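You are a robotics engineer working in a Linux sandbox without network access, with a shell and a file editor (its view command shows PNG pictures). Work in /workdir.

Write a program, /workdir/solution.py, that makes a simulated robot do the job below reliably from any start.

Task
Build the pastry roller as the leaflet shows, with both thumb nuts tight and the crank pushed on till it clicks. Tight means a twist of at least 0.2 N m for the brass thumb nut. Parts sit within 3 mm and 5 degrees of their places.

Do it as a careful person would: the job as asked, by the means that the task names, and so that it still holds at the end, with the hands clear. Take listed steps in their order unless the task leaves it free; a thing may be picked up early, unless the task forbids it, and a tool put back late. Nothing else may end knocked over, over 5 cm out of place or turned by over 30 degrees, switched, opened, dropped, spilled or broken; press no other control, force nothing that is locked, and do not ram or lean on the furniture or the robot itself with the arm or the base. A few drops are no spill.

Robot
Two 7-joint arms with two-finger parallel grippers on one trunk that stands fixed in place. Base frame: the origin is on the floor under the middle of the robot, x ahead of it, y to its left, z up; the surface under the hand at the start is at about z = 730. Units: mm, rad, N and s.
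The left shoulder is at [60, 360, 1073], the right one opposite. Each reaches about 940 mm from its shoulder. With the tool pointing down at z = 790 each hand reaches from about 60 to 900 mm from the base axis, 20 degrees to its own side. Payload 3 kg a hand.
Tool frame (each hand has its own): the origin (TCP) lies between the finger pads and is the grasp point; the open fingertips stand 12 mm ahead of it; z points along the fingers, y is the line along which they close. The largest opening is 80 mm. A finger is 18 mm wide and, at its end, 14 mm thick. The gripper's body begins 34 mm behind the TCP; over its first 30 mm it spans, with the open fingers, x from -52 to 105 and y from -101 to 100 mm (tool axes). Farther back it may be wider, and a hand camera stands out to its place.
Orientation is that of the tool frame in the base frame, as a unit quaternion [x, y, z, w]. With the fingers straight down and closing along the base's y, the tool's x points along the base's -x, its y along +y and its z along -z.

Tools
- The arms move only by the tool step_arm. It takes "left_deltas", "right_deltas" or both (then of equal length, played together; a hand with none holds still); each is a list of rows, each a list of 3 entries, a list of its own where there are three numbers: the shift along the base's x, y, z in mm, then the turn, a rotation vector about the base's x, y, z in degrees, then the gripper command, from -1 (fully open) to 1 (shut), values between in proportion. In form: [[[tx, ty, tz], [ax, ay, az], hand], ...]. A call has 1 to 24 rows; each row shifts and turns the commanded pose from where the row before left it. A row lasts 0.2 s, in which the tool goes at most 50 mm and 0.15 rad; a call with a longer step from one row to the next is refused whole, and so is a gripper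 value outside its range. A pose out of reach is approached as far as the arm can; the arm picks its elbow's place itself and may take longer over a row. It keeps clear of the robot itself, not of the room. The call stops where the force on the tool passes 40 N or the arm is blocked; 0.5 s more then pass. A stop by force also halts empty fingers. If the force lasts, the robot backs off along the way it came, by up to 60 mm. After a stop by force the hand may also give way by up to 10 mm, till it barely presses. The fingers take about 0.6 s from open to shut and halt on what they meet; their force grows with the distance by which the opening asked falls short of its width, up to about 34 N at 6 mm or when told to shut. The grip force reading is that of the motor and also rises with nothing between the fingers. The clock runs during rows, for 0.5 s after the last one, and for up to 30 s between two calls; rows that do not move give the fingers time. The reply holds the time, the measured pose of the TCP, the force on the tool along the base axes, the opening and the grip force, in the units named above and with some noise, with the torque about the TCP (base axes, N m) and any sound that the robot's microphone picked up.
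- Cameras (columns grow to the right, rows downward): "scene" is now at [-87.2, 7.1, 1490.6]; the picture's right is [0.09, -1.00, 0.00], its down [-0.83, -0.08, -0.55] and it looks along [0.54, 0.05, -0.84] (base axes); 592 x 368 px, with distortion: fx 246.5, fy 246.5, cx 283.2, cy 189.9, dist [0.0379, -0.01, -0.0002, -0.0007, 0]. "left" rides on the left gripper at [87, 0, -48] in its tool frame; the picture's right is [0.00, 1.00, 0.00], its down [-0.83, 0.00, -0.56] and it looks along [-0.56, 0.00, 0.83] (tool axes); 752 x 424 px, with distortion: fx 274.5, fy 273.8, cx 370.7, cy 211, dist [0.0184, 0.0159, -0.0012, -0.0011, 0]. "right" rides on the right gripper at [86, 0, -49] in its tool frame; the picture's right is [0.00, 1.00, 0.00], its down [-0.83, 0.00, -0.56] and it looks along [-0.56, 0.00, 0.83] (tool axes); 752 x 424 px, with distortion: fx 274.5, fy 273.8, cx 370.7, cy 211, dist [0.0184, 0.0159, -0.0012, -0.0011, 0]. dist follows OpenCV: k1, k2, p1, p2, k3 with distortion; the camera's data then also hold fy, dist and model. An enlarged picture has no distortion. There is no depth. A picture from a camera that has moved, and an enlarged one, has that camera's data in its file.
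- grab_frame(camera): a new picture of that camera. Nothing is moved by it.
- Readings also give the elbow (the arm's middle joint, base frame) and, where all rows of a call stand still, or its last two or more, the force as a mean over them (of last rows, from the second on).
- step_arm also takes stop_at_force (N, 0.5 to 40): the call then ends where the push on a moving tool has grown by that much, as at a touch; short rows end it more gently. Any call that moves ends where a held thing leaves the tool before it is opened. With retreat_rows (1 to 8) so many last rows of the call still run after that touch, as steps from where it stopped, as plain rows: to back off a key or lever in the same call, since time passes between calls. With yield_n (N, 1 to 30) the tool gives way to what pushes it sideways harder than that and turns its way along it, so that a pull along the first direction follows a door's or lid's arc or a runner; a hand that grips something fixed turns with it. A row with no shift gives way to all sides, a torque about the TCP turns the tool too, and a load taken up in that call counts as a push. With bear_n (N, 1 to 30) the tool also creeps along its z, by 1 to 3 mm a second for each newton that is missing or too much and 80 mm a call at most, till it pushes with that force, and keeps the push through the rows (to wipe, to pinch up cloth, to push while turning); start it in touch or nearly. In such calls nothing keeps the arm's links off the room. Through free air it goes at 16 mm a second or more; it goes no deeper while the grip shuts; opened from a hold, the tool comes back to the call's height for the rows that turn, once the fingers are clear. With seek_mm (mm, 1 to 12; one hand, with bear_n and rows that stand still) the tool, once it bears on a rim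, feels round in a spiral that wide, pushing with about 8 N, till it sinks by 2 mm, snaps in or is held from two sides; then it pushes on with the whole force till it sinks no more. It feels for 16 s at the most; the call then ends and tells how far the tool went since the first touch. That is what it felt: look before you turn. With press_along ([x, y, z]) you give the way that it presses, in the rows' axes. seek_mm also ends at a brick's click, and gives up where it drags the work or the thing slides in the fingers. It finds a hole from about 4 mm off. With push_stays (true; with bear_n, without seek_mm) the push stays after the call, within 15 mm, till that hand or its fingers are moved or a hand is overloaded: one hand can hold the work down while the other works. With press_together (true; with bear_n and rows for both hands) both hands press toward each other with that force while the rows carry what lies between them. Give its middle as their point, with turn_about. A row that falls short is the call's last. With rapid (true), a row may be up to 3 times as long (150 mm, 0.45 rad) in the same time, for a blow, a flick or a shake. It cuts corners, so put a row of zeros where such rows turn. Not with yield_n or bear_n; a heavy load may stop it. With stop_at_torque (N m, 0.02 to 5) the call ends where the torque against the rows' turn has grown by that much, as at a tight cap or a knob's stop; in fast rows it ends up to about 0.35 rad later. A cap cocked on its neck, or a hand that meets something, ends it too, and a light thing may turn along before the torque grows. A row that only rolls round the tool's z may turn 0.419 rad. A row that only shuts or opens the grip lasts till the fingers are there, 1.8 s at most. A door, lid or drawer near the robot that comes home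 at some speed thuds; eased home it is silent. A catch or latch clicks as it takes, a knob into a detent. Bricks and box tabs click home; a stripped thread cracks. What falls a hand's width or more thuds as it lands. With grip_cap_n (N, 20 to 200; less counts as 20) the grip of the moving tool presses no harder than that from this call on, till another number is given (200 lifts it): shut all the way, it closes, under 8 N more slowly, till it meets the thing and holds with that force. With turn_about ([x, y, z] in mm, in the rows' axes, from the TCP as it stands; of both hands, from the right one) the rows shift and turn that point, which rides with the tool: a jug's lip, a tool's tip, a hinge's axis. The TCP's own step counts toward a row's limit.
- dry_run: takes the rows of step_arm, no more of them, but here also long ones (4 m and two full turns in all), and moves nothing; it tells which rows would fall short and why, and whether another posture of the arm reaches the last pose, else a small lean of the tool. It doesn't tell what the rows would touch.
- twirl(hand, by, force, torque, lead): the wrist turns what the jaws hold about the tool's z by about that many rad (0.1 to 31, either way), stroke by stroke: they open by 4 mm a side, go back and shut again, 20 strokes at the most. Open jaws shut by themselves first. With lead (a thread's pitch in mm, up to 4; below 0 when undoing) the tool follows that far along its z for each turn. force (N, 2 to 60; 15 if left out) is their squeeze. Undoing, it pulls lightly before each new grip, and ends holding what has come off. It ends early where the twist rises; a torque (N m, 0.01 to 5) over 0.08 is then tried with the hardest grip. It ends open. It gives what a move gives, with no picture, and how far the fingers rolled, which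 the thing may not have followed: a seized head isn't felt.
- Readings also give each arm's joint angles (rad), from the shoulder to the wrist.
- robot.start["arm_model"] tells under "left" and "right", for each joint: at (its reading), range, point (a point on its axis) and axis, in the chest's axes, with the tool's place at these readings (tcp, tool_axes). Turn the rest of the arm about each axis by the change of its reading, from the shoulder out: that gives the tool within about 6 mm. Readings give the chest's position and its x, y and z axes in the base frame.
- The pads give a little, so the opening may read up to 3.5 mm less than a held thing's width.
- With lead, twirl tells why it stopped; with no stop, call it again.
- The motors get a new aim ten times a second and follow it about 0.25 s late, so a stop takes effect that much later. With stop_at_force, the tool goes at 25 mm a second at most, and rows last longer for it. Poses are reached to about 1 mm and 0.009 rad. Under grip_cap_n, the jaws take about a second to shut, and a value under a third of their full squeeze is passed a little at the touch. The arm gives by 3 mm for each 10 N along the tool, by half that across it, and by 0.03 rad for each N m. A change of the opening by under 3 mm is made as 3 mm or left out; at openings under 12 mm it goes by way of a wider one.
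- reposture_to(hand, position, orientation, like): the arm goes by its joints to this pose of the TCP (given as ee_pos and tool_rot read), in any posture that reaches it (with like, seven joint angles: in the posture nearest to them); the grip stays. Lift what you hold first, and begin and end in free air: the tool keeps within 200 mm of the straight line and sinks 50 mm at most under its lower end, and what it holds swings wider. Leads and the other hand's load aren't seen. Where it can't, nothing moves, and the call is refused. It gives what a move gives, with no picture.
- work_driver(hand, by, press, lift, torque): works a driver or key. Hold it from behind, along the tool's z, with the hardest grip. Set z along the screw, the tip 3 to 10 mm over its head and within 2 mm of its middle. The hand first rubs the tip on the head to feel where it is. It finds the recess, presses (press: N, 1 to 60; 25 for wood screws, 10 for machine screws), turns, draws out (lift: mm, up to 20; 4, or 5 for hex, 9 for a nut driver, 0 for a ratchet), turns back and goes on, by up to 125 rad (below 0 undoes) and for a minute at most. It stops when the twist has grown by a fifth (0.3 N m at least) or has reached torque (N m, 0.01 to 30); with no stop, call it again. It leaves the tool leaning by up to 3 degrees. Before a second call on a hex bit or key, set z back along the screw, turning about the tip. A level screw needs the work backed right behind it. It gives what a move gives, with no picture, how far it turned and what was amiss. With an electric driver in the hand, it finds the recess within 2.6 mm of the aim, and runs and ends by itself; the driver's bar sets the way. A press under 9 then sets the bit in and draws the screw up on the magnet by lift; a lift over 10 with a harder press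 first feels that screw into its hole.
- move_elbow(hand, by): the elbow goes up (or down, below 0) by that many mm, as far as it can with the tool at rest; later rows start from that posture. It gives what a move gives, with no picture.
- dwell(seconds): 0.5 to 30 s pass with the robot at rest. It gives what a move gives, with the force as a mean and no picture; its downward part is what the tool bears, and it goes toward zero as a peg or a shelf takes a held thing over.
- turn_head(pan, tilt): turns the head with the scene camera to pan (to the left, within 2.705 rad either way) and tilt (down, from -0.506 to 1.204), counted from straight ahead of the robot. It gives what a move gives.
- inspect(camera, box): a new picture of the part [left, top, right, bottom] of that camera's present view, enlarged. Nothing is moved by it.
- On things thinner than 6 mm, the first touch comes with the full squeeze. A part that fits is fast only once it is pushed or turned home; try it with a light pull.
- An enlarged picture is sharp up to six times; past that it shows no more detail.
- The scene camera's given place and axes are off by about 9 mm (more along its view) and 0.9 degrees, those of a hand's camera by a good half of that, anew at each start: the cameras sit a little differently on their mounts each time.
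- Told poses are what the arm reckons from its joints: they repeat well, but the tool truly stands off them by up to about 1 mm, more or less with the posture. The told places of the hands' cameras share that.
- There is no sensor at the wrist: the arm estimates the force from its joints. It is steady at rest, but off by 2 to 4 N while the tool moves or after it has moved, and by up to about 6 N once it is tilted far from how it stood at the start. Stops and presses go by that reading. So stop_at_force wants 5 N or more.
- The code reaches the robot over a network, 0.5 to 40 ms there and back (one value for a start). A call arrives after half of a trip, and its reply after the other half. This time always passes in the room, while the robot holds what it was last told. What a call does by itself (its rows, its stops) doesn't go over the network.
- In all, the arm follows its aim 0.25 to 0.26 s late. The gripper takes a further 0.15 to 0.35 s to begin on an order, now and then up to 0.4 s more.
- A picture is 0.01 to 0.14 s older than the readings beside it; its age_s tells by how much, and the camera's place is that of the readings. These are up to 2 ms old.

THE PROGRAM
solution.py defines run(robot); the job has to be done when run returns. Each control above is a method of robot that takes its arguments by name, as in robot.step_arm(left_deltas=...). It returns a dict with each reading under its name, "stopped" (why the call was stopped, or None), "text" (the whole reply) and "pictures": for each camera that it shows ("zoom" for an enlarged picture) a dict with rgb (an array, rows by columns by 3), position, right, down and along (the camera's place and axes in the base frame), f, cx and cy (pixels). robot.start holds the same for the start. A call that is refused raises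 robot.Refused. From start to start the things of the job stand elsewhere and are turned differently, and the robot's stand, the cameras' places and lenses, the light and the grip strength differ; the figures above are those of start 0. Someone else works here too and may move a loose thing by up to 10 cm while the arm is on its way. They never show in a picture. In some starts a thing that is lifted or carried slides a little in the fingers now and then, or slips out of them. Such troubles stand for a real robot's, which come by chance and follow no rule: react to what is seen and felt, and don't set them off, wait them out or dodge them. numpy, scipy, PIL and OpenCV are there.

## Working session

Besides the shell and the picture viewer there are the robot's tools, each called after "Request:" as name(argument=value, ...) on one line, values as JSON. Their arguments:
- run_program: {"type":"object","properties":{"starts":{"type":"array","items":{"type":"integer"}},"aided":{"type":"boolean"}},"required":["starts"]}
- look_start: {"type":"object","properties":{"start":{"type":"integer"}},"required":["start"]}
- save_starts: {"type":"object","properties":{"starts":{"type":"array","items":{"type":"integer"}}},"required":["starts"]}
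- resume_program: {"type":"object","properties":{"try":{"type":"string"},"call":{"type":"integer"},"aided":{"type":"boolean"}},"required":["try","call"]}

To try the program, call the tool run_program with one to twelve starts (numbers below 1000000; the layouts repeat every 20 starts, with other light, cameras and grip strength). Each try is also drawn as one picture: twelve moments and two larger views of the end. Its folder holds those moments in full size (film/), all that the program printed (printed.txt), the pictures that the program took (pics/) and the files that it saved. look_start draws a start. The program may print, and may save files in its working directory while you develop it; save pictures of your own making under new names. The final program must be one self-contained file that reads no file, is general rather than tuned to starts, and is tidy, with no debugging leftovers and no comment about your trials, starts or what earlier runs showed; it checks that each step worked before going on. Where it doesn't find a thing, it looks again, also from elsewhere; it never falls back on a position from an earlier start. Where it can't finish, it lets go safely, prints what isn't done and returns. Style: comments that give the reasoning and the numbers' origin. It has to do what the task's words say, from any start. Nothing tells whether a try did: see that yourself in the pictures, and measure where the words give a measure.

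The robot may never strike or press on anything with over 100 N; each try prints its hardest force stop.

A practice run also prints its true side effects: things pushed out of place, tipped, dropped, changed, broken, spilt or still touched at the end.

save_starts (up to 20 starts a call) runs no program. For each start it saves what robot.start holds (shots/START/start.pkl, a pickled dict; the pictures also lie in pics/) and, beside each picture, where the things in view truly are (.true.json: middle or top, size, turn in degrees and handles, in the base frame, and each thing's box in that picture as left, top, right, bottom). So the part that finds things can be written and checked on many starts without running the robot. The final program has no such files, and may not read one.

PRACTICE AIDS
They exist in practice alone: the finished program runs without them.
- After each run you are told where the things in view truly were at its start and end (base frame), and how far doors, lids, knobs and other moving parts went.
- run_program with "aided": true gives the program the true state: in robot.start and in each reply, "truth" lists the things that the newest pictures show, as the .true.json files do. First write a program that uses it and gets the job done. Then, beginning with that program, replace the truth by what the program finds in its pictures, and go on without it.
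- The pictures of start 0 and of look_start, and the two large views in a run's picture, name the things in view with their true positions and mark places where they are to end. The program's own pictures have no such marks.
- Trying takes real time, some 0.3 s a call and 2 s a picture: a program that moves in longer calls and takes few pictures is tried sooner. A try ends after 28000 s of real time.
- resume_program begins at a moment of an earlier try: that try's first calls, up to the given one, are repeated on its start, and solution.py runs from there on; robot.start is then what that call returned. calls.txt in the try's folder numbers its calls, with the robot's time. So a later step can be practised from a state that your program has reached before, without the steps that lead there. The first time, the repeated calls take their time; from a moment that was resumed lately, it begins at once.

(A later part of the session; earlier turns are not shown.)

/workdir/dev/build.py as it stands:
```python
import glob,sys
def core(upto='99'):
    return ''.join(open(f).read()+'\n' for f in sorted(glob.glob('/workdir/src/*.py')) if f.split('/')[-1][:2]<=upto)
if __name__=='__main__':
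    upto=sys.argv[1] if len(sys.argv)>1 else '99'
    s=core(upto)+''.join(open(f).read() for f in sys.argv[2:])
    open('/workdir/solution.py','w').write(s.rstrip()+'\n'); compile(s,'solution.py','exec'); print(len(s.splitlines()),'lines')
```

```bash
cd /workdir; cat src/30_fit.py src/40_find.py
```

```text
# ---------------------------------------------------------------- pictures and edge fitting


EDGE = 0.6      # a step in square-root brightness that is half believed: some 13 grey levels at mid grey


class View:
    """One undistorted picture, with the camera's pose as told and the mount that corrects it."""

    def __init__(self, picture, mount, blockers=()):
        self.rgb = picture["rgb"].astype(np.float32)
        self.f, self.centre = picture["f"], np.array([picture["cx"], picture["cy"]])
        axes = np.column_stack([picture["right"], picture["down"], picture["along"]])
        self.told = frame(picture["position"], Rotation.from_matrix(axes).as_matrix())
        self.mount, self.blockers, self.blurs, self.fields = mount, list(blockers), {}, {}
        self.size = np.array(self.rgb.shape[1::-1])

    @property
    def pose(self):
        return self.told @ self.mount

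    def project(self, points):
        p = carry(inverse(self.pose), points)
        return self.centre + self.f * p[..., :2] / np.maximum(p[..., 2:], 1.0)

    def inside(self, uv, margin=2):
        return np.all((uv > margin) & (uv < self.size - 1 - margin), -1)

    def on_plane(self, uv, z):
        pose = self.pose
        uv = np.asarray(uv, float)
        ray = np.concatenate([(uv - self.centre) / self.f, np.ones_like(uv[..., :1])], -1) @ pose[:3, :3].T
        return pose[:3, 3] + ray * (z - pose[2, 3]) / np.minimum(ray[..., 2:], -1e-3)

    def scale(self, point):
        """Pixels per mm at a point."""
        return self.f / max(carry(inverse(self.pose), point)[2], 1.0)

    def blurred(self, sigma):
        """Square-root brightness, which evens out the grain and shows the edges of dark parts."""
        level = max(0, round(2 * math.log2(max(sigma, 0.1) / 0.8)))
        if level not in self.blurs:
            self.blurs[level] = cv2.GaussianBlur(np.sqrt(self.rgb + 8), (0, 0), 0.8 * 2 ** (level / 2))
        return self.blurs[level], 0.8 * 2 ** (level / 2)

    def edge_field(self, sigma):
        """Per pixel, the doubled direction of the edge there; its length goes toward 1 for a clear edge."""
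        image, sigma = self.blurred(sigma)
        if sigma not in self.fields:
            gy, gx = np.multiply(np.gradient(image, axis=(0, 1)), 2.5 * sigma)
            field = np.dstack([(gx * gx - gy * gy).sum(2), 2 * (gx * gy).sum(2)])
            field /= (gx * gx + gy * gy).sum(2, keepdims=True) + EDGE ** 2
            field = cv2.GaussianBlur(field, (0, 0), sigma)
            field[[0, -1]] = field[:, [0, -1]] = 0
            self.fields[sigma] = field
        return self.fields[sigma]

    def hidden(self, points, others=()):
        return hidden_by(self.blockers + list(others), points, self.pose[:3, 3])

    def edges_of(self, shape, T, others=()):
        """The shape's visible edge points, their pixels and the edge's normals in the picture."""
        edges = shape.seen_from(carry(inverse(T), self.pose[:3, 3]))
        points = carry(T, edges[:, :3])
        uv = self.project(points)
        along = self.project(points + 0.1 * edges[:, 3:] @ T[:3, :3].T) - uv
        keep = self.inside(uv) & (np.linalg.norm(along, axis=1) > 0.02 * self.scale(T[:3, 3]))
        keep[keep] = ~self.hidden(points[keep], others)
        return points[keep], uv[keep], unit(along[keep])[:, ::-1] * [1, -1]


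def sample(image, uv):
    uv = uv.astype(np.float32)
    return cv2.remap(image, uv[..., 0], uv[..., 1], cv2.INTER_LINEAR, borderMode=cv2.BORDER_REPLICATE)


class Match:
    """For each visible edge point of a shape, the picture's edge within reach mm of it."""

    def __init__(self, view, shape, T, reach, others=()):
        points, uv, self.normal = view.edges_of(shape, T, others)
        self.view, self.local = view, carry(inverse(T), points)
        self.reach = max(reach * view.scale(T[:3, 3]), 2.0)
        self.found, self.weight, self.miss = uv, np.zeros(len(uv)), np.zeros(len(uv))
        if not len(uv):
            return
        image, sigma = view.blurred(self.reach / 6)
        offsets = np.linspace(-1.25, 1.25, 31) * self.reach
        across = uv[:, None] + offsets[None, :, None] * self.normal[:, None]
        along = 1.5 * sigma * self.normal[:, None, ::-1] * [1, -1]
        rows = [sample(image, across + k * along) for k in (-1, 0, 1)]
        # Slopes are scaled to the height of the step behind them; change along the edge counts against it.
        slope = np.linalg.norm(np.gradient(sum(rows) / 3, offsets, axis=1), axis=2) * 2.5 * sigma
        askew = np.linalg.norm(rows[2] - rows[0], axis=2) / 3 * 2.5
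        slope = np.maximum(slope - 0.5 * askew, 0)
        peak = (slope[:, 1:-1] >= slope[:, :-2]) & (slope[:, 1:-1] > slope[:, 2:])
        strength = slope[:, 1:-1] ** 2 / (slope[:, 1:-1] ** 2 + EDGE ** 2)
        merit = peak * strength * slope[:, 1:-1] ** 0.3 * np.exp(-(offsets[1:-1] / self.reach) ** 2)
        i, k = np.arange(len(uv)), merit.argmax(1) + 1
        a, b, c = slope[i, k - 1], slope[i, k], slope[i, k + 1]
        self.miss = offsets[k] + (offsets[1] - offsets[0]) * np.clip((a - c) / (2 * (a - 2 * b + c) - 1e-9), -1, 1)
        self.found = uv + self.miss[:, None] * self.normal
        self.weight = (peak * strength)[i, k - 1]

    def support(self):
        """Per point, how well an edge of the picture lies right on it."""
        return self.weight * np.exp(-(2 * self.miss / self.reach) ** 2)

    def equations(self, T):
        """Weighted misses in mm, and their change with the thing's pose and with the camera's mount."""
        pose, f = self.view.pose, self.view.f
        points = carry(T, self.local)
        p = carry(inverse(pose), points)
        miss = ((self.found - self.view.centre - f * p[:, :2] / p[:, 2:]) * self.normal).sum(1)
        weight = np.sqrt(self.weight) / (1 + (3 * miss / self.reach) ** 2)
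        g = np.column_stack([self.normal, -(self.normal * p[:, :2]).sum(1) / p[:, 2]]) * weight[:, None]
        world = g @ pose[:3, :3].T
        return (weight * miss * p[:, 2] / f, np.hstack([world, np.cross(points - T[:3, 3], world)]),
                -np.hstack([g, np.cross(p, g)]))


def nudged(T, step):
    return frame(T[:3, 3] + step[:3], spin(step[3:6]) @ T[:3, :3])


def gap_between(T, other):
    return np.r_[other[:3, 3] - T[:3, 3], rotvec(other[:3, :3] @ T[:3, :3].T)]


def fit(shape, T, views, reaches, trust, others=(), axes=np.eye(3)):
    """Pull a pose onto the pictures' edges. trust is how far, in mm and degrees about the given
    axes, the first pose may be off. Returns the pose and the share of its edges that are there."""
    first = T
    # Neighbouring edge points err together, so each counts as if it were 1 mm off.
    hold = np.diag(1 / (np.array(trust) * np.repeat([1, np.pi / 180], 3))) @ np.kron(np.eye(2), axes.T)
    for reach in reaches:
        matches = [Match(view, shape, T, reach, others) for view in views]
        for _ in range(4):
            parts = [m.equations(T) for m in matches]
            J = np.vstack([p[1] for p in parts] + [hold])
            miss = np.concatenate([p[0] for p in parts] + [hold @ gap_between(T, first)])
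            T = nudged(T, np.linalg.solve(J.T @ J, J.T @ miss))
    return T, support(shape, T, views, others)


def support(shape, T, views, others=(), reach=1.5):
    """The share of the edges that are there. Those of the worst direction count for half,
    as a long straight edge or a ribbed surface answers for one direction of any shape."""
    found, wanted = 0.0, 15.0
    for match in (Match(view, shape, T, reach, others) for view in views):
        n, there = match.normal, match.support()
        worst = np.linalg.eigvals(np.linalg.solve(n.T @ n + 2 * np.eye(2), (n.T * there) @ n)).real.min()
        found += (there.sum() + worst * len(n)) / 2
        wanted += len(n)
    return found / wanted


def explained(shape, T, edges, views, others):
    """How many edge points a pose accounts for beyond the quarter that chance gives."""
    return (edges - 0.25) * sum(len(view.edges_of(shape, T, others)[0]) for view in views)


def search(shape, poses, radius, tolerance, views, others=()):
    """Slide each pose about on its level; return the shifted poses and how well each one's edges then fit."""
    steps = span(-radius, radius, 1.4 * tolerance)
    shifts = np.array([(x, y, 0) for x in steps for y in steps if math.hypot(x, y) <= 1.1 * radius])
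    scores, counts = np.zeros((len(poses), len(shifts))), np.full(len(poses), 10.0)
    for view, (k, T) in itertools.product(views, enumerate(poses)):
        points, _, normal = view.edges_of(shape, T, others)
        if len(points):
            some = np.linspace(0, len(points) - 1, min(len(points), 90)).astype(int)
            nx, ny = normal[some].T
            field = view.edge_field(tolerance * view.scale(T[:3, 3]) / 2)
            found = sample(field, view.project(points[some] + shifts[:, None]))
            scores[k] += found[..., 0] @ (nx * nx - ny * ny) + found[..., 1] @ (2 * nx * ny)
            counts[k] += len(some)
    return shifted(np.array(poses), shifts[scores.argmax(1)]), scores.max(1) / counts


def calibrate(shape, T, views):
    """Find a camera's mount, which its views share, along with the pose of a thing that stands on the board.

    The mount may be off by some 15 mm, too much to tell edges apart, so each view is first fitted alone.
    """
    mount = views[0].mount
    poses = [fit(shape, search(shape, [T], 25, 4, [view])[0][0], [view], (12, 8, 8, 5, 3), (20, 20, 20, 1, 1, 1))[0] for view in views]
    for reach in (8, 8, 5, 3, 2, 2, 1.5, 1, 1):
        matches = [Match(view, shape, pose, reach) for view, pose in zip(views, poses)]
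        for _ in range(6):
            miss, by_pose, by_mount = (np.concatenate(p) for p in zip(*(m.equations(T) for m in matches)))
            # From above, a higher thing and a lower camera look much alike, so the thing's height is held.
            J = np.vstack([np.hstack([by_pose, by_mount]), 30 * np.eye(12)[2]])
            step = np.linalg.solve(J.T @ J + 1e-3 * np.eye(12), J.T @ np.r_[miss, 30 * (BOARD_TOP - T[2, 3])])
            T = nudged(T, step[:6])
            mount[:] = mount @ frame(step[6:9], spin(step[9:]))
        poses = [T] * len(views)
    return T, np.quantile([support(shape, T, [view]) for view in views], 0.2)

# ---------------------------------------------------------------- finding things

FLAT = (50, 50, 0.7, 0.3, 0.3, 30)      # how far a pose may give, in mm and degrees, when it rests on a level
FREE = (20, 20, 10, 20, 20, 30)         # and when it may lean or hang anywhere
SEEN, SURE = 0.28, 0.45                 # shares of its edges with which a thing counts as there, and as beyond doubt


def plan_view(views, masks, points):
    """For each point, the share of the views that see it in which their mask is set there."""
    hits, seen = np.zeros(len(points)), np.zeros(len(points))
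    for view, mask in zip(views, masks):
        uv = view.project(points)
        sees = view.inside(uv)
        sees[sees] = ~view.hidden(points[sees])
        u, v = uv[sees].round().astype(int).T
        hits[sees] += mask[v, u]
        seen += sees
    return hits / np.maximum(seen, 1)


def grid(xs, ys, z):
    return np.stack(np.broadcast_arrays(xs[:, None], ys[None], z), -1)


def largest_patch(views, masks, z):
    """The smallest rectangle round the largest patch of a mask on a level: its pose, y along its length, and sides."""
    cells = grid(np.arange(150, 1000, 4.0), np.arange(-700, 700, 4.0), z)
    share = plan_view(views, masks, cells.reshape(-1, 3)).reshape(cells.shape[:2])
    patches = cv2.morphologyEx((share > 0.4).astype(np.uint8), cv2.MORPH_OPEN, np.ones((3, 3), np.uint8))
    count, labels, stats, _ = cv2.connectedComponentsWithStats(patches)
    if count < 2:
        return np.eye(4), np.zeros(2)
    centre, sides, yaw = cv2.minAreaRect(cells[labels == 1 + stats[1:, 4].argmax(), :2].astype(np.float32))
    yaw = (yaw + 90 * (sides[0] > sides[1]) + 90) % 180 - 90
    return frame((*centre, z), turn(Z, yaw)), np.sort(sides)


def colours(view):
    """Masks for the things' colours; light and dark are told against the board."""
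    r, g, b = cv2.split(view.blurred(1)[0] ** 2)
    green = g > 1.12 * np.maximum(r, b)
    # Glare turns the red paint pink, but leaves its green and blue alike, unlike those of brass and wood.
    red = (r > 1.25 * g) & (g - b < 0.35 * (r - g))
    gold = (b < 0.72 * g) & ~green & ~red
    plain, grey = ~(green | red | gold), r + g + b
    grey /= np.median(grey[green] if green.mean() > 0.05 else grey)
    # Seen from straight above, a brass face mirrors the lamp and is all but white.
    return dict(green=green, red=red, gold=gold, brass=gold | (plain & (grey > 1.35)),
                light=plain & (grey > 0.8), dark=plain & (grey < 0.8))


def could_be_part(view, world):
    """Pixels over the board, and those of the steel bench, itself light or dark, near edges of several directions."""
    scale = view.scale(view.on_plane(view.centre, BOARD_TOP))
    field = view.edge_field(0.8 * scale)
    field = cv2.resize(np.dstack([field, np.linalg.norm(field, axis=2)]), None, fx=0.25, fy=0.25, interpolation=cv2.INTER_AREA)
    field = cv2.GaussianBlur(field, (0, 0), 2 * scale)
    busy = cv2.resize(field[..., 2] - np.hypot(field[..., 0], field[..., 1]), tuple(view.size)) > 0.07
    points = view.on_plane(grid(*map(np.arange, view.size), 0)[..., :2].swapaxes(0, 1), BOARD_TOP)
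    return (world.inside_board(points) > 2) | (busy & (world.inside_bench(points) > 0))


def find_board(views):
    T, sides = largest_patch(views, [colours(view)["green"] for view in views], BOARD_TOP)
    if np.abs(sides - (340, 800)).max() > 70:
        raise Trouble("the board wasn't found")
    return fit(BOARD, T, views, (20, 12, 8, 5), FLAT)[0]


def find_leaflet(views, board):
    """It stands behind the board and faces the robot."""
    poses = [board @ frame((245, y, 0), turn(Z, yaw) @ LEAFLET_LEAN) for y in range(-240, 241, 80) for yaw in range(-18, 19, 3)]
    poses, scores = search(LEAFLET, poses, 65, 6, views)
    if scores.max() < 0.3:
        raise Trouble("the leaflet wasn't found")
    return fit(LEAFLET, poses[scores.argmax()], views, (12, 8, 5), (50, 50, 2, 0.5, 0.5, 30))[0]


def find_base(views):
    """It is the largest red thing; its label faces the robot."""
    centre = largest_patch(views, [colours(view)["red"] for view in views], BOARD_TOP + BASE_TOP)[0][:2, 3]
    poses = [frame((*centre, BOARD_TOP), turn(Z, yaw)) for yaw in range(-90, 91, 6)]
    poses, scores = search(BASE.shape, poses, 60, 6, views)
    if scores.max() < 0.2:
        raise Trouble("the base wasn't found")
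    return fit(BASE.shape, poses[scores.argmax()], views, (10, 6, 4), FLAT)[0]


def follow_base(views, world, load=()):
    """Fit the base anew, with what is built on it. If it isn't where it was, someone has moved it, by 100 mm at most."""
    whole = Assembly([(t.kind.shape, inverse(world.base.pose) @ t.pose) for t in world.things if t.built])
    others = [t.solid for t in world.loose()] + list(load)
    level = frame((*world.base.place[:2], BOARD_TOP), turn(Z, heading(world.base.pose[:3, 0])))
    pose, edges = fit(whole, level, views, (5, 3, 2, 1.5), FLAT, others)
    if edges < SEEN:
        poses, scores = search(whole, [level @ frame(R=turn(Z, yaw)) for yaw in range(-45, 46, 5)], 110, 5, views, load)
        pose, edges = fit(whole, poses[scores.argmax()], views, (10, 6, 4, 3, 2, 1.5), FLAT, others)
    if edges < SEEN:
        raise Trouble("the base isn't seen where it was")
    world.move_base(pose)


def silhouette(view, solids, margin=0):
    """The pixels that the things cover."""
    mask = np.zeros(view.size[::-1], np.uint8)
    for shape, T in solids:
        for solid in shape.solids:
            points = carry(T, solid.skin(30 if isinstance(solid, Box) else 10))
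            if carry(inverse(view.pose), points)[:, 2].min() > 10:
                hull = cv2.convexHull(view.project(points).round().astype(np.int32))
                cv2.fillConvexPoly(mask, hull, 1)
    return cv2.dilate(mask, np.ones((2 * margin + 1,) * 2, np.uint8)) > 0


def laid_flat(kind, T, world):
    """The nearest pose in which the thing rests on the level under it."""
    ways = [(T @ twin, rest) for twin in kind.twins for rest, _ in kind.rests]
    T, rest = max(ways, key=lambda way: way[0][2, :3] @ way[1][2, :3])
    up = T[:3, :3] @ rest[2, :3]
    R = Rotation.align_vectors([Z], [up])[0].as_matrix() @ T[:3, :3]
    return frame((*T[:2, 3], world.level(T[:3, 3]) + rest[2, 3]), R)


def settle(kind, T, views, world, reach, without=None):
    """Fit a loose thing. It rests flat, or else leans, unless the pictures clearly show that it doesn't."""
    others = world.solids(without)
    free, edges = fit(kind.shape, T, views, (reach, reach, reach / 2, 1.5), FREE, others)
    flat, flat_edges = fit(kind.shape, laid_flat(kind, free, world), views, (3, 1.5, 1.5), FLAT, others)
    # Depth is what pictures tell worst, so a leaning thing is slid along the line of sight till it touches.
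    skin = carry(free, kind.shape.skin)
    sight = np.mean([view.pose[:3, 3] for view in views], 0) - free[:3, 3]
    leaning = shifted(free, sight / sight[2] * (world.ground(skin, -2) - skin[:, 2]).max())
    leaning, leaning_edges = fit(kind.shape, leaning, views, (2, 1.5), (20, 20, 0.5, 5, 5, 30), others)
    propped = np.ptp(world.ground(skin)) > 0 or any(s.distance(carry(inverse(P), skin)).min() < 3 for s, P in others)
    pose, edges = max((flat, flat_edges), (leaning, leaning_edges - (0.04 if propped else 0.2)), (free, edges - 0.2), key=lambda f: f[1])
    if kind in (WOOD, STEEL):       # a roller's turn about its axis means nothing
        pose = pose @ frame(R=turn(Y, math.degrees(math.atan2(pose[2, 0], pose[2, 2]))))
    return pose, edges


def locate(kind, seed, radius, views, world, without=None):
    """The pose near a point that fits the pictures best, of all the ways in which the thing can lie."""
    tolerance, others, found = max(2, kind.shape.radius / 20), world.solids(without), []
    rests = [(shifted(rest, world.level(seed) * Z), period) for rest, period in kind.rests]
    if abs(world.inside_board(seed)) < min(kind.shape.radius, 35):
        # A 58 mm block that has tipped over the board's 8 mm edge leans by 9 to 18 degrees.
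        rests += [(shifted(frame(R=turn(X, 14)) @ rest, BOARD_TOP * Z), 360) for rest, _ in kind.rests[:2]]
    for rest, period in rests:
        about = frame(-carry(rest, kind.patch) * [1, 1, 0]) @ rest
        poses = [frame((*seed[:2], 0), turn(Z, yaw)) @ about for yaw in np.arange(0, period, 7.5)]
        poses, scores = search(kind.shape, poses, radius, tolerance, views, others)
        # Most parts look much the same after a half turn, so that is tried as well.
        found += [(scores[k], poses[k]) for k in [scores.argmax()] + [(scores.argmax() + 24) % 48] * (period == 360)]
    found.sort(key=lambda f: -f[0])
    fits = [settle(kind, T, views, world, 2.5 * tolerance, without) for score, T in found[:7] if score > 0.5 * found[0][0]]
    # The pose that accounts for most edges wins, such as that with the notch where it is seen.
    merit = lambda fitted: explained(kind.shape, *fitted, views, others)
    pose, edges = max(fits, key=merit, default=(np.eye(4), 0))
    if 0.2 < edges < kind.clear:
        # A shadow or a highlight that runs beside an edge may have caught the fit.
        fits += [settle(kind, shifted(pose, 4 * way), views, world, 3, without) for way in (X, -X, Y, -Y)]
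    return max(fits, key=merit, default=(pose, edges))


def best_views(views, point):
    """Up to three views that have the point well inside them; all of one hand, as the arms disagree by some 2 mm."""
    seeing = [v for v in views if v.inside(v.project(point), 12) and not v.hidden(point[None])[0]]
    seeing.sort(key=lambda v: np.abs(2 * v.project(point) / v.size - 1).max())
    return [v for v in seeing if v.mount is seeing[0].mount][:3]


def find_parts(views, world, wanted):
    """Add the wanted number of each kind to the world, as far as the pictures show them."""
    cells = carry(world.board, grid(np.arange(-204, 300, 4.0), np.arange(-548, 549, 4.0), 14.0))
    masks, room = [colours(view) for view in views], [could_be_part(view, world) for view in views]
    doubtful = []
    for kind in PARTS:
        known = [silhouette(view, world.solids() + view.blockers + [(LEAFLET, world.leaflet)], 5) for view in views]
        share = plan_view(views, [m[kind.colour] & r & ~k for m, r, k in zip(masks, room, known)], cells.reshape(-1, 3))
        share = cv2.GaussianBlur(share.reshape(cells.shape[:2]), (0, 0), min(kind.shape.radius, 60) / 12)
        found = []
        while wanted[kind] and len(found) < 8 and sum(f[1] > SURE for f in found) < wanted[kind] and share.max() > 0.1:
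            seed = cells[np.unravel_index(share.argmax(), share.shape)]
            share[np.linalg.norm(cells - seed, axis=2) < min(kind.shape.radius, 40)] = 0
            near = best_views(views, seed)
            if near:
                T, edges = locate(kind, seed, min(0.6 * kind.shape.radius + 4, 30), near, world)
                inside = [(silhouette(v, [(kind.shape, T)]), masks[views.index(v)][kind.colour]) for v in near]
                tint = sum((a & b).sum() for a, b in inside) / (sum(a.sum() for a, _ in inside) + 1)
                if tint > 0.3 and world.inside_bench(T[:3, 3]) > 0 and all(np.linalg.norm((T - f[0])[:3, 3]) > 12 for f in found):
                    found.append((T, edges))
                    if edges > SURE:
                        share[kind.shape.distance(carry(inverse(T), cells)) < 12] = 0
                else:
                    found.append((np.eye(4), 0))
        for T, edges in sorted(found, key=lambda f: -f[1]):
            if edges > SURE and len(world.loose(kind)) < wanted[kind]:
                world.things.append(Thing(kind, T))
            elif edges > SEEN:
                doubtful.append((edges, Thing(kind, T)))
    # A poor fit may be another part of the same colour, so these come last.
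    for _, thing in sorted(doubtful, key=lambda d: -d[0]):
        if len(world.loose(thing.kind)) < wanted[thing.kind] and not world.overlaps(thing):
            world.things.append(thing)
```

```bash
cd /workdir; cat src/45_world.py; cat dev/x_log.py; cat dev/lg.sh; cat dev/x_g.py; cat /tmp/t7.py; cat dev/mock.py; ls runs | tail -30
```

```text
# ---------------------------------------------------------------- what is known of the bench


class Trouble(Exception):
    """A step didn't work out; it may be tried again."""


class Slip(Trouble):
    """A thing has left the fingers."""


class Thing:
    def __init__(self, kind, pose, built=False):
        self.kind, self.pose, self.built = kind, pose, built
        self.examined = False       # whether its pose comes from a close look

    @property
    def place(self):
        return self.pose[:3, 3]

    @property
    def skin(self):
        return carry(self.pose, self.kind.shape.skin)

    @property
    def solid(self):
        return self.kind.shape, self.pose


class World:
    """The board, the leaflet, the base and every part that lies about or is built in; not those in a hand."""

    def __init__(self):
        self.board = self.leaflet = self.base = None
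        self.things = []
        self.taken_spots = []       # where something unseen was in the way of a thing being laid down
        self.doubts = []            # where a close look showed a thing only poorly
        self.clicked = False        # whether the crank's catch has been heard

    def loose(self, kind=None):
        return [t for t in self.things if not t.built and kind in (None, t.kind)]

    def solids(self, without=None):
        return [t.solid for t in self.things if t is not without]

    def overlaps(self, thing):
        return any(min(shape.distance(carry(inverse(T), thing.skin)).min(),
                       thing.kind.shape.distance(carry(inverse(thing.pose) @ T, shape.skin)).min()) < -3.5 for shape, T in self.solids())

    def move_base(self, pose):
        """What is built in goes with it."""
        change = pose @ inverse(self.base.pose)
        for thing in self.things:
            if thing.built:
                thing.pose = change @ thing.pose

    def inside_board(self, points):
        """How far points are inside the board's edge, seen from above."""
        p = np.abs(carry(inverse(self.board), points))
        return np.minimum(170 - p[..., 0], 400 - p[..., 1])

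    def inside_bench(self, points):
        """The same for the bench, 1150 mm wide with the board in its middle and 35 mm from its front."""
        p = carry(inverse(self.board), points)
        return np.minimum(p[..., 0] + 205, 575 - np.abs(p[..., 1]))

    def ground(self, points, margin=0.0):
        return np.where(self.inside_board(points) > -margin, BOARD_TOP, TABLE)

    def level(self, point):
        """The height of what a thing at this point rests on."""
        on_base = self.base and np.all(np.abs(carry(inverse(self.base.pose), point)[:2]) < (58, 94))
        return BOARD_TOP + BASE_TOP if on_base else float(self.ground(point))

    def off_leaflet(self, points):
        """At most the distance to the leaflet and to the space behind it, where its stand is."""
        p = carry(inverse(self.leaflet), points)
        return np.maximum(np.maximum(-p[..., 0], points[..., 2] - carry(self.leaflet, 297 * Z)[2]), np.abs(p[..., 1]) - 210)

    def off_walls(self, points):
        """The bench stands in a corner, with one wall at its right and one behind it."""
        p = carry(inverse(self.board), points)
        return np.minimum(p[..., 1] + 575, 475 - p[..., 0])

    def off_room(self, points):
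        """Distance to the fixed things; the leaflet and the walls, less well known, count 8 mm nearer."""
        standing = np.minimum(self.off_leaflet(points), self.off_walls(points)) - 8
        return np.minimum(points[..., 2] - self.ground(points, 4), standing)

    def gap(self, tools, opening, without=None, load=None):
        """For each tool pose, the least distance up to 25 mm between the hand or its load and anything but the one thing."""
        solids, probes = hand_solids(opening), carry(tools, hand_probes(opening, load))
        gaps = np.minimum(self.off_room(probes).min(1), 25.0)
        low, high, back = probes.min(1) - 25, probes.max(1) + 25, inverse(tools)
        for shape, T in self.solids(without):
            skin = carry(T, shape.skin)
            for k in np.flatnonzero((gaps > 0) & (low < skin.max(0)).all(1) & (high > skin.min(0)).all(1)):
                near = carry(back[k], skin[((skin > low[k]) & (skin < high[k])).all(1)])
                if len(near):
                    gaps[k] = min(gaps[k], *(s.distance(near).min() for s in solids))
                    if load:
                        gaps[k] = min(gaps[k], load[0].distance(carry(inverse(load[1]), near)).min())
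        return gaps


# ---- development only
import pickle, time, os, sys, traceback
np.set_printoptions(precision=1, suppress=True, linewidth=220)
LOGF = None; CALLS = [0]; JOB = [None]; T0 = time.time(); DEV = dict(ckpt=None, until=None)
def log(*a):
    j = JOB[0]; print(f"{CALLS[0]:4d} {j.left.readings['clock'] if j else 0:5.0f}s {time.time()-T0:5.0f}r", *a, file=LOGF, flush=True)
def f1(v): return np.round(np.asarray(v, float), 1)
_call = Hand.call
def call(self, control, **a):
    F = self.read('ft_force'); held = self.held; at = self.pose
    try: r = _call(self, control, **a)
    except Slip: CALLS[0] += 1; log('   * SLIP', control, self.name, held.kind.name, 'from', f1(at[:3, 3]), 'at', f1(self.read('ee_pos')), 'w', self.read('width')); raise
    except Trouble: log('   * REFUSED', self.name, np.round(self.read('joint angles'), 2).tolist(), np.round(a.get('like', 0), 2).tolist()); raise
    CALLS[0] += 1
    if JOB[0].left.stays and JOB[0].right.stays and control == 'step_arm': log('   press', self.name, f1(self.read('ee_pos')), f1(JOB[0].left.read('ft_force')), f1(JOB[0].right.read('ft_force')), JOB[0].right.read('width'))
    if r.get('heard') == 'snap': log('   * before snap', f1(F))
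    if r.get('stopped') or r.get('heard'): log('   *', control, self.name, (r.get('stopped') or '')[:110], r.get('heard') or '', f1(self.read('ee_pos')), f1(self.read('ft_force')), r.get('fingers rolled', ''))
    elif control == 'twirl': log('   twirl', r.get('fingers rolled'), f1(self.read('ee_pos')), f1(self.read('ft_force')))
    return r
Hand.call = call
_pic = Hand.picture; VIEWS = {}
def picture(self, points=None):
    v = _pic(self, points); v.n = CALLS[0]
    VIEWS[v.n] = dict(hand=self.name, tool=self.pose, width=float(self.read('width')), mount=self.mount.copy(), truth=self.readings.get('truth'), drawn=[])
    return v
Hand.picture = picture
def remember(views, shape, T):
    name = next((k.name for k in PARTS + [BASE] if k.shape is shape), None)
    for v in views:
        if name and hasattr(v, 'n'): VIEWS[v.n]['drawn'].append((name, T.copy()))
def wrap(owner, name, after=None, before=None):
    f = getattr(owner, name) if owner else globals()[name]
    def g(*a, **k):
        b = before(*a, **k) if before else None
        try: r = f(*a, **k)
        except Trouble as e:
            if not getattr(e, 'seen', 0): e.seen = 1; log('!! TROUBLE in', name, e)
            raise
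        if after: after(r, b, *a, **k)
        return r
    if owner: setattr(owner, name, g)
    else: globals()[name] = g
LAST = {}
def _fit(r, b, shape, T, views, *a, **k): LAST['e'] = r[1]; LAST['best'] = max(LAST.get('best', 0), r[1]); LAST['n'] = LAST.get('n', 0) + 1; LAST['v'] = views
wrap(None, 'fit', _fit)
def reset(): LAST.update(best=0, n=0)
def d6(a, b): g = gap_between(a, b); return f"{f1(g[:3])} {f1(np.degrees(g[3:]))}"
wrap(None, 'calibrate', lambda r, b, *a: log('calibrate', f1(r[0][:3, 3]), f"yaw {heading(r[0][:3,0]):.1f} tilt {angle(r[0][:3,2],Z):.2f} edges {r[1]:.2f}"))
def _loc(r, b, kind, seed, radius, views, *a):
    if radius == 12: remember(views, kind.shape, r[0]); log('  locate', kind.name, f1(r[0][:3, 3]), f"tilt {angle(r[0][:3,2],Z):.0f} edges {r[1]:.2f}", [v.n for v in views])
wrap(None, 'locate', _loc)
wrap(None, 'follow_base', lambda r, b, views, w, *a: (remember(views, BASE.shape, w.base.pose), log('  base', d6(b, w.base.pose), f"edges {LAST['e']:.2f}")), lambda views, w, *a: w.base.pose.copy())
wrap(Hand, 'look_at_load', lambda r, b, h, *a: (remember([r], h.held.kind.shape, h.pose @ h.grip), log('  load', d6(b, h.grip), f"edges {LAST['best']:.2f} fits {LAST['n']} w {h.read('width')}")), lambda h, *a: (reset(), h.grip.copy())[1])
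wrap(Step, 'sought', lambda r, b, s, views, w: (remember(views, s.kind.shape, r[0]), log('  sought', s.name, f1(s.miss(r[0], w)), f"edges {r[1]:.2f}", [v.n for v in views], f"hangs {angle(r[0][:3,0],-Z):.1f}" if s.kind is CRANK else '')))
wrap(None, 'plan', lambda r, b, *a: log('plan', r.thing.kind.name, f1(r.thing.place), r.hand.name, f"w {r.grasp.width} lean {lean_of(r.thing.pose @ r.grasp.pose):.0f} cost {r.cost:.1f} ->", r.step.name if r.step else 'ASIDE'))
wrap(Job, 'survey', lambda r, b, j: log('survey', '; '.join(f"{t.kind.name[:6]} {t.place.round().astype(int)}" + (f" tilt {angle(t.pose[:3,2],Z):.0f}" if t.pose[2,2] < .99 else '') for t in j.world.loose())))
def _tk(r, b, j, way): log('  taken', f"w {way.hand.read('width')} look edges {LAST['e']:.2f}")
wrap(Job, 'take', _tk)
wrap(Job, 'slide_in', lambda r, b, j, h, s, p: log('  slide_in', r, 'miss', f1(s.miss(h.pose @ h.grip, j.world)), 'F', f1(h.read('ft_force'))))
wrap(Job, 'lay_down', lambda r, b, j, h, s: log('  laid', f1(j.world.things[-1].place)))
for _n in ('examine', 'seat', 'confirm', 'tighten', 'click_on', 'press', 'fasten', 'brace', 'get_bearings'): wrap(Job, _n)
def snapshot(j):
    w = j.world; K = PARTS + [BASE]
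    return dict(board=w.board, leaflet=w.leaflet, things=[(K.index(t.kind), t.pose, t.built, t.examined) for t in w.things], surveys=j.surveys,
                steps=[[(s.done, w.things.index(s.thing) if s.thing in w.things else None) for s in g] for g in j.groups],
                hands=[dict(mount=h.mount.copy(), aim=h.aim, opening=h.opening, camera=h.camera, failed=list(h.shunned), q=h.read('joint angles')) for h in j.hands], calls=CALLS[0])
def restore(j, c):
    w = j.world; K = PARTS + [BASE]; w.board, w.leaflet = c['board'], c['leaflet']; w.things = []
    for k, P, b, e in c['things']: t = Thing(K[k], P, b); t.examined = e; w.things.append(t)
    w.base = w.things[0]; j.surveys = c['surveys']; CALLS[0] = c['calls']
    for g, cg in zip(j.groups, c['steps']):
        for s, (d, i) in zip(g, cg): s.done, s.thing = d, None if i is None else w.things[i]
    for h, ch in zip(j.hands, c['hands']): h.mount[:] = ch['mount']; h.aim, h.opening, h.camera, h.shunned = ch['aim'], ch['opening'], ch['camera'], ch['failed']
CK = {}
class Halt(Exception): pass
def _adv(j, steps):
    CK[CALLS[0]] = snapshot(j); log('== ckpt', steps[0].kind.name)
    if DEV['until'] and steps[0].kind.name == DEV['until']: raise Halt()
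wrap(Job, 'advance', None, _adv)
_advance = Job.advance
def advance(j, steps):
    try: _advance(j, steps)
    except (Trouble, Halt): raise
    except Exception: log('CRASH', traceback.format_exc()); raise Trouble('crash')
Job.advance = advance
_finish = Job.finish
def finish(j):
    s = j.groups[-1][0]
    if s.done:
        for k in range(3):
            s.sought([j.right.picture(s.region(j.world))], j.world); j.right.call('dwell', seconds=2.3)
    _finish(j)
Job.finish = finish
_run = run
def run(robot):
    global LOGF
    LOGF = open('log.txt', 'w'); init = Job.__init__; start = robot.start
    if DEV['ckpt']:
        D = pickle.load(open(DEV['ckpt'][0], 'rb')); c = D['ck'][DEV['ckpt'][1]]
        class R:
            Refused = robot.Refused; start = {**D['start'], **{k: v for k, v in robot.start.items() if k != 'pictures'}}
            def __getattr__(s, n): return getattr(robot, n)
        start = D['start']; real = R()
        def init2(self, r):
            init(self, r); restore(self, c); JOB[0] = self
        Job.__init__ = init2; Job.get_bearings = lambda *a: None; Job.rise = lambda *a: None
    else:
        real = robot
        def init2(self, r): init(self, r); JOB[0] = self
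        Job.__init__ = init2
    try: _run(real)
    except Halt: print('halted')
    except Exception: log(traceback.format_exc()); raise
    finally:
        log('end'); pickle.dump(dict(ck=CK, views=VIEWS, start=dict(start)), open('dev.pkl', 'wb'))
#!/bin/bash
# short log: lg.sh run [from] [to]
awk -v a=${2:-0} -v b=${3:-99999} '$1+0>=a && $1+0<=b' /workdir/runs/$1*/log.txt | sed -E 's/ +[0-9]+s +[0-9]+r / /; s/the force on the tool changed by as much as was asked; the commanded pose now/FEEL/; s/ block//g; s/bronze seat/bronze/; s/white spacer/white/; s/black cover/black/; s/ +/ /g; s/\[ /[/g; s/ \]/]/g' | cut -c1-${W:-170}

# ---- experiment: form-fit grasp on the crank
Hand.ROOM = 1.6
def peek(j, hand, what):
    s = j.groups[-1][0]; v = hand.picture(s.region(j.world)); tr = hand.readings.get('truth') or []
    t = {x['name']: x for x in tr}
    log('  PEEK', what, v.n, 'w', hand.read('width'), hand.read('gripper_force'), 'pos', f1(hand.read('ee_pos')), 'F', f1(hand.read('ft_force')), [(x['centre'], x.get('tilt')) for k, x in t.items() if 'crank' in k or 'steel' in k or 'base' in k])
PRESSED = []
_click = Job.click_on
def click_on(self, step):
    r = self.right; PRESSED.append(1)
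    peek(self, r, 'seated')
    _click(self, step)
    peek(self, r, 'pressed')
    if self.world.clicked:
        start, idle, p0 = r.aim, r.read('ft_force')[1], r.pose[1, 3]
        for _ in range(24):
            r.move(shifted(r.aim, 0.8 * Y)); log('   alone', f1(r.read('ee_pos')), f1(r.read('ft_force')), r.read('width'), f1(r.read('wrist_torque') * 10))
            if idle - r.read('ft_force')[1] > 33 or r.pose[1, 3] - p0 > 6: break
        peek(self, r, 'alone')
        r.move(start, 1)
Job.click_on = click_on
_adv2 = Job.advance
def advance2(j, steps):
    try: _adv2(j, steps)
    except Trouble:
        if PRESSED: raise Halt()
        raise
Job.advance = advance2
_fin2 = Job.finish
def finish2(j):
    _fin2(j); r = j.right
    r.set_opening(0); r.travel(r.arm.solve(frame(carry(j.world.board, (0, -280, 30)), downward(0))[None])[0][0])
    for _ in range(40):
        r.move(shifted(r.aim, -Z))
        if r.read('ft_force')[2] > 3 or r.pose[2, 3] < 752: log('   tip', f1(r.read('ee_pos')), f1(r.read('ft_force')))
        if r.read('ft_force')[2] > 12: break
    r.move(shifted(r.aim, 50 * Z))
Job.finish = finish2
exec(open('/workdir/dev/mock.py').read())
import os
for d in sorted(glob.glob('/workdir/runs/02[67]_*')):
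    name=os.path.basename(d); t=Try(name)
    ns=[n for n,c in sorted(t.D['ck'].items()) if all(s[0] for g in c['steps'][:-1] for s in g)]
    if not ns: continue
    j=job_at(t,ns[0]); w=j.world; step=j.groups[-1][0]
    if not w.loose(CRANK): continue
    th=w.loose(CRANK)[0]; ways=[x for x in ways_to_take(j.right,th) if x.grasp.cost==0]
    out=[]
    for x in ways:
        k,P,q,c=plan_seating(j.right,step,[x.grasp],[x.cost],th)
        T=None if k is None else w.base.pose@P@x.grasp.pose
        out.append(f"cam {x.grasp.pose[0,0]:+.1f} take {x.cost:.1f} all {c:.1f}"+('' if k is None else f" lean {lean_of(T):.0f} gaps {w.gap(shifted(T,np.outer([4,2,0,-1],-Y)),7.0,th).round(1)}"))
    print(name,w.base.place[:2].round(),th.place.round(),out)
exec(open('/workdir/dev/tr.py').read().split("if __name__")[0])
class Mock:
    """Kinematic stand-in: moves happen at once, pictures are grey."""
    class Refused(Exception): pass
    def __init__(s,start): s.start=start; s.job=None; s.verbose=True
    def state(s,h,q):
        T=h.arm.forward(np.array(q)[None])[0][0]
        return {f'{h.name}_joint angles':list(q),f'{h.name}_ee_pos':T[:3,3],f'{h.name}_tool_rot':Rotation.from_matrix(T[:3,:3]).as_quat(),'stopped':None}
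    def reposture_to(s,hand,position,orientation,like):
        h=getattr(s.job,hand); q=np.array(like)
        if s.verbose: print('  repost',hand,np.round(position),q.round(2),'armgap %.0f'%h.arm_gap(span(h.read('joint angles'),q,0.03)).min())
        return s.state(h,q)
    def inspect(s,camera,box):
        if s.verbose: print('  picture',camera)
        return dict(pictures=dict(zoom=s.start['pictures'][camera]))
def job_at(t,n):
    m=Mock(t.D['start']); j=Job(m); m.job=j; c=t.D['ck'][n]; w=j.world; K=PARTS+[BASE]; w.board,w.leaflet=c['board'],c['leaflet']
    for k,P,b,e in c['things']: x=Thing(K[k],P,b); x.examined=e; w.things.append(x)
    w.base=w.things[0]
    for g,cg in zip(j.groups,c['steps']):
        for s,(d,i) in zip(g,cg): s.done,s.thing=d,None if i is None else w.things[i]
    for h,ch in zip(j.hands,c['hands']):
        h.mount[:]=ch['mount']; h.aim,h.opening=ch['aim'],ch['opening']; h.readings.update(m.state(h,h.arm.solve(h.aim[None])[0][0]))
    return j
def _step(s,left_deltas=None,right_deltas=None,**k):
    h=s.job.left if left_deltas else s.job.right; rows=left_deltas or right_deltas; T=h.pose
    for a,b,g in rows: T=nudged(T,np.r_[a,np.radians(b)])
    q=h.arm.follow(h.read('joint angles')[None],T[None])[0][0]
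    if s.verbose: print('  step',h.name,T[:3,3].round(1),k)
    return {**s.state(h,q),f'{h.name}_width':max(40*(1-g),20 if h.held else 0)}
Mock.step_arm=_step
027_start61
027_start62
027_start63
027_start65
027_start66
027_start67
027_start71
027_start73
027_start74
027_start75
028_start62
028_start63
028_start65
028_start66
028_start73
028_start75
029_start62
029_start63
029_start65
029_start66
029_start73
029_start75
030_start26
030_start49
030_start62
030_start63
030_start65
030_start67
030_start73
030_start75
```

```bash
cd /workdir; W=200 bash dev/lg.sh 030_start67 | grep -v ckpt; cat dev/tr.py
```

```text
 33 calibrate [425.6 -43.9 738.] yaw 0.0 tilt 0.06 edges 0.64
 52 calibrate [424.6 -43. 738.] yaw -0.1 tilt 0.07 edges 0.64
 74 base [-0.1 -0.4 -0.6] [-0.2 -0.2 -0.] edges 0.57
 74 survey wooden [511 212 758]; steel [421 212 757]; top pl [298 164 738]; crank [294 -359 749]; bronze [518 -450 751]; bronze [393 -361 752]; white [301 25 759]; white [430 -256 758]; black [268 -45
 74 plan bronze [517.7 -449.8 751.4] right w 18 lean 0 cost 0.7 -> left bronze seat
 81 locate bronze [517.8 -449.9 751.8] tilt 0 edges 0.75 [77, 81]
 81 plan bronze [517.8 -449.9 751.8] right w 18 lean 0 cost 0.7 -> left bronze seat
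 91 taken w 18.0 look edges 0.84
 93 * SLIP reposture_to right bronze from [516.6 -448.5 906.2] at [533.7 -194.3 912.9] w 0.0
 93 !! TROUBLE in seat the bronze has slipped out
 134 base [-0.3 0.5 1.1] [0.3 0.2 -0.1] edges 0.77
 134 survey wooden [511 212 758]; steel [420 212 758]; top pl [298 164 738]; crank [295 -359 748]; bronze [393 -361 751]; bronze [563 -191 746] tilt 90; white [430 -256 759]; white [302 25 759]; black
 134 plan bronze [392.7 -360.9 751.4] right w 18 lean 0 cost 1.5 -> left bronze seat
 142 locate bronze [393. -360.7 752.3] tilt 0 edges 0.72 [137, 142]
 142 plan bronze [393. -360.7 752.3] right w 18 lean 0 cost 1.6 -> left bronze seat
 151 * SLIP step_arm right bronze from [392.4 -360.7 761.7] at [391.9 -360.9 798.6] w 0.0
 151 !! TROUBLE in take the bronze has slipped out
 174 base [-0.4 -0.6 -0.8] [-0.2 -0. 0.] edges 0.58
 174 survey wooden [511 212 758]; steel [422 212 757]; top pl [297 164 738]; crank [294 -359 749]; bronze [563 -192 747] tilt 90; bronze [394 -361 751]; white [301 25 759]; white [430 -256 758]; black
 174 plan bronze [393.7 -360.8 751.3] right w 18 lean 0 cost 1.5 -> left bronze seat
 181 locate bronze [394.2 -361.3 751.9] tilt 0 edges 0.74 [177, 181]
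 181 plan bronze [394.2 -361.3 751.9] right w 18 lean 0 cost 1.5 -> left bronze seat
 191 taken w 18.0 look edges 0.78
 194 load [-0.7 0.7 0.6] [0.1 -0.2 -0.2] edges 0.82 fits 1 w 18.0
 195 base [1.4 -0.3 0.4] [0.3 -0.1 0.2] edges 0.66
 197 * step_arm right stopped in row 24 (right hand): FEEL [425.4 27.5 880.7] [-2.3 -0.6 -1.1] 
 198 * step_arm right stopped in row 4 (right hand): it sank and bears again, or is held from two sides; the commanded pose is now t [424.7 26.4 826.7] [-0.7 -1.3 -1.8] 
 200 load [0.2 0.1 -0.3] [-0. 0.3 0.1] edges 0.74 fits 1 w 18.0
 200 slide_in True miss [61.2 1.2 2.4] F [-0.1 -1.7 -2.8]
 203 sought left bronze [-1.1 1. 0.2] edges 0.79 [203] 
 203 plan bronze [562.9 -191.7 746.7] right w 28 lean 0 cost 3.9 -> ASIDE
 210 locate bronze [562.9 -191.9 747.2] tilt 90 edges 0.76 [206, 210]
 210 plan bronze [562.9 -191.9 747.2] right w 28 lean 0 cost 3.9 -> ASIDE
 220 taken w 27.8 look edges 0.85
 224 * step_arm right stopped in row 11 (right hand): FEEL [512.6 -223.7 756.5] [-1.6 -0.9 -1.6] 
 226 laid [526.4 -226.1 747.]
 226 plan bronze [526.4 -226.1 747.] right w 58 lean 0 cost 3.7 -> ASIDE
 232 locate bronze [525.3 -226.3 747.3] tilt 90 edges 0.74 [228, 232]
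 232 plan bronze [525.3 -226.3 747.3] right w 58 lean 0 cost 3.4 -> ASIDE
 242 taken w 57.5 look edges 0.82
 247 * step_arm right stopped in row 11 (right hand): FEEL [521.2 -217.6 757.] [-1.1 1.4 -2.4] 
 249 laid [526.2 -226.2 747.]
 249 plan bronze [526.2 -226.2 747.] right w 58 lean 0 cost 2.8 -> ASIDE
 257 locate bronze [527.3 -227. 746.9] tilt 90 edges 0.76 [253, 257]
 257 plan bronze [527.3 -227. 746.9] right w 58 lean 0 cost 2.8 -> ASIDE
 266 taken w 57.5 look edges 0.82
 270 laid [526.8 -225.5 747.]
 270 plan bronze [526.8 -225.5 747.] right w 58 lean 0 cost 2.8 -> ASIDE
 276 locate bronze [526.8 -226.5 746.3] tilt 90 edges 0.74 [272, 276]
 276 plan bronze [526.8 -226.5 746.3] right w 58 lean 0 cost 2.9 -> ASIDE
 285 taken w 57.5 look edges 0.82
 289 laid [526.9 -225.8 747.]
 289 plan bronze [526.9 -225.8 747.] right w 58 lean 0 cost 2.8 -> ASIDE
 295 locate bronze [526.6 -226.2 746.8] tilt 90 edges 0.72 [291, 295]
 295 plan bronze [526.6 -226.2 746.8] right w 58 lean 0 cost 2.8 -> ASIDE
 304 taken w 57.5 look edges 0.82
 308 laid [526.8 -225.9 747.]
 308 plan bronze [526.8 -225.9 747.] right w 58 lean 0 cost 2.8 -> ASIDE
 314 locate bronze [526.5 -225.8 746.8] tilt 90 edges 0.71 [310, 314]
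 314 plan bronze [526.5 -225.8 746.8] right w 58 lean 0 cost 2.8 -> ASIDE
 323 * SLIP step_arm right bronze from [525.6 -225. 756.3] at [525.5 -224.2 801.7] w 39.5
 323 !! TROUBLE in take the bronze has slipped out
 365 base [-1.4 0.9 -0.1] [-0.2 0.1 0.] edges 0.71
 365 survey wooden [511 212 758]; steel [421 212 758]; top pl [298 164 738]; crank [295 -359 748]; bronze [527 -227 747] tilt 90; white [430 -256 759]; white [301 25 759]; black [518 -58 751]; black [
 365 plan bronze [526.8 -227.2 746.8] right w 58 lean 0 cost 2.8 -> ASIDE
 372 locate bronze [527.3 -227.3 747.4] tilt 90 edges 0.74 [368, 372]
 372 plan bronze [527.3 -227.3 747.4] right w 58 lean 0 cost 2.8 -> ASIDE
 382 taken w 57.5 look edges 0.81
 386 laid [526.8 -225.5 747.]
 386 plan bronze [526.8 -225.5 747.] right w 58 lean 0 cost 2.8 -> ASIDE
 392 locate bronze [526.7 -226.2 746.7] tilt 90 edges 0.71 [388, 392]
 392 plan bronze [526.7 -226.2 746.7] right w 58 lean 0 cost 2.8 -> ASIDE
 401 taken w 57.5 look edges 0.81
 403 * SLIP step_arm right bronze from [527.2 -225.6 787.7] at [526.9 -225.8 786.9] w 47.5
 403 !! TROUBLE in lay_down the bronze has slipped out
 427 base [0.5 -0.6 -0.7] [-0.1 0.1 -0.1] edges 0.60
 427 survey wooden [511 212 758]; steel [422 212 756]; top pl [298 164 738]; crank [294 -359 749]; bronze [527 -226 747] tilt 90; white [302 25 758]; white [430 -256 758]; black [267 -454 751]; black 
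 427 plan bronze [527.4 -226.2 746.7] right w 58 lean 0 cost 2.8 -> ASIDE
 434 locate bronze [527.5 -226.3 746.8] tilt 90 edges 0.79 [430, 434]
 434 plan bronze [527.5 -226.3 746.8] right w 58 lean 0 cost 2.8 -> ASIDE
 444 taken w 57.5 look edges 0.81
 448 laid [526.2 -226.3 747.]
 448 plan bronze [526.2 -226.3 747.] right w 58 lean 0 cost 2.8 -> ASIDE
 454 locate bronze [526.4 -226.4 746.7] tilt 90 edges 0.72 [450, 454]
 454 plan bronze [526.4 -226.4 746.7] right w 58 lean 0 cost 2.8 -> ASIDE
 463 taken w 57.5 look edges 0.81
 467 laid [526.2 -225.4 747.]
 467 plan bronze [526.2 -225.4 747.] right w 58 lean 0 cost 2.8 -> ASIDE
 473 locate bronze [526.9 -226.3 747.3] tilt 90 edges 0.65 [469, 473]
 473 plan bronze [526.9 -226.3 747.3] right w 58 lean 0 cost 2.8 -> ASIDE
 482 taken w 57.5 look edges 0.81
 486 laid [526.2 -226.3 747.]
 508 tip [394.3 -343.5 751.8] [-0.5 -0.5 -1.5]
 509 tip [394.3 -343.5 751.] [-1. -0.5 -2.]
 510 tip [394.2 -343.5 750.6] [-0.7 -0.9 -2.1]
 511 tip [394.2 -343.4 750.5] [-1. -1.6 1.]
 512 tip [394.2 -343.4 750.5] [-1.6 -2. 4.1]
 513 tip [394.2 -343.4 750.5] [-2.3 -2.1 7.]
 514 tip [394.3 -343.4 750.5] [-3.2 -2.1 10.]
 515 tip [394.3 -343.4 750.5] [-3.8 -2.4 13.]
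 516 end
import sys,pickle,glob,time,json
sys.path.insert(0,'/workdir/dev')
from build import core
exec(core('99'))
np.set_printoptions(precision=2,suppress=True,linewidth=200)
KINDS={k.name:k for k in PARTS+[BASE]}
class Try:
    def __init__(s,name):
        s.dir=glob.glob(f'/workdir/runs/{name}*')[0]; s.D=pickle.load(open(s.dir+'/dev.pkl','rb')); s.V=s.D['views']
        s.off=0
        fs=sorted(glob.glob(s.dir+'/pics/*_zoom.png'),key=lambda f:int(f.split('/')[-1].split('_')[0])); s.files=dict(zip(sorted(s.V),fs[-len(s.V):]))
    def view(s,n,mount=None):
        f=s.files[n]; j=json.load(open(f[:-3]+'json')); d=s.V[n]
        j['rgb']=cv2.imread(f)[...,::-1]; j.setdefault('f',j.get('fx'))
        v=View(j,d['mount'].copy() if mount is None else mount,[(Shape(hand_solids(d['width'])[:9],step=50.0),d['tool'])]); v.n=n; v.tool=d['tool']; v.drawn=[(KINDS[k],T) for k,T in d['drawn']]; v.hand=d['hand']
        return v
    def world(s,n):
        c=s.D['ck'][max(k for k in s.D['ck'] if k<=n)]; w=World(); w.board,w.leaflet=c['board'],c['leaflet']; K=PARTS+[BASE]
        w.things=[Thing(K[k],P,b) for k,P,b,e in c['things']]; w.base=w.things[0]; return w
def draw(view,items,up=1,col=(0,0,255)):
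    im=cv2.resize(view.rgb.astype(np.uint8),None,fx=up,fy=up,interpolation=cv2.INTER_CUBIC)
    for s,T in items:
        _,uv,_=view.edges_of(s,T,[i for i in items if i[1] is not T])
        for u,v in (uv+.5)*up-.5: cv2.circle(im,(int(u*16),int(v*16)),14,col,-1,cv2.LINE_AA,4)
    return im
def save(ims,cols,out='/tmp/a.png',width=None):
    if width: ims=[cv2.resize(i,(width,round(i.shape[0]*width/i.shape[1])),interpolation=cv2.INTER_AREA) for i in ims]
    h=max(i.shape[0] for i in ims); ims=[np.pad(i,((0,h-i.shape[0]),(0,0),(0,0))) for i in ims]
    ims=list(ims)+[np.zeros_like(ims[0])]*(-len(ims)%cols)
    cv2.imwrite(out,np.vstack([np.hstack(ims[i:i+cols]) for i in range(0,len(ims),cols)])[...,::-1])
if __name__=='__main__':
    t=Try(sys.argv[1]); ims=[]
    for n in sys.argv[2:]:
        v=t.view(int(n.rstrip('r'))); im=draw(v,[] if n.endswith('r') else [(k.shape,T) for k,T in v.drawn]); cv2.putText(im,n,(5,20),0,0.7,(255,255,0),2); ims.append(im)
    save(ims,2 if len(ims)<=6 else 3,width=752 if len(ims)<=6 else 500)
```

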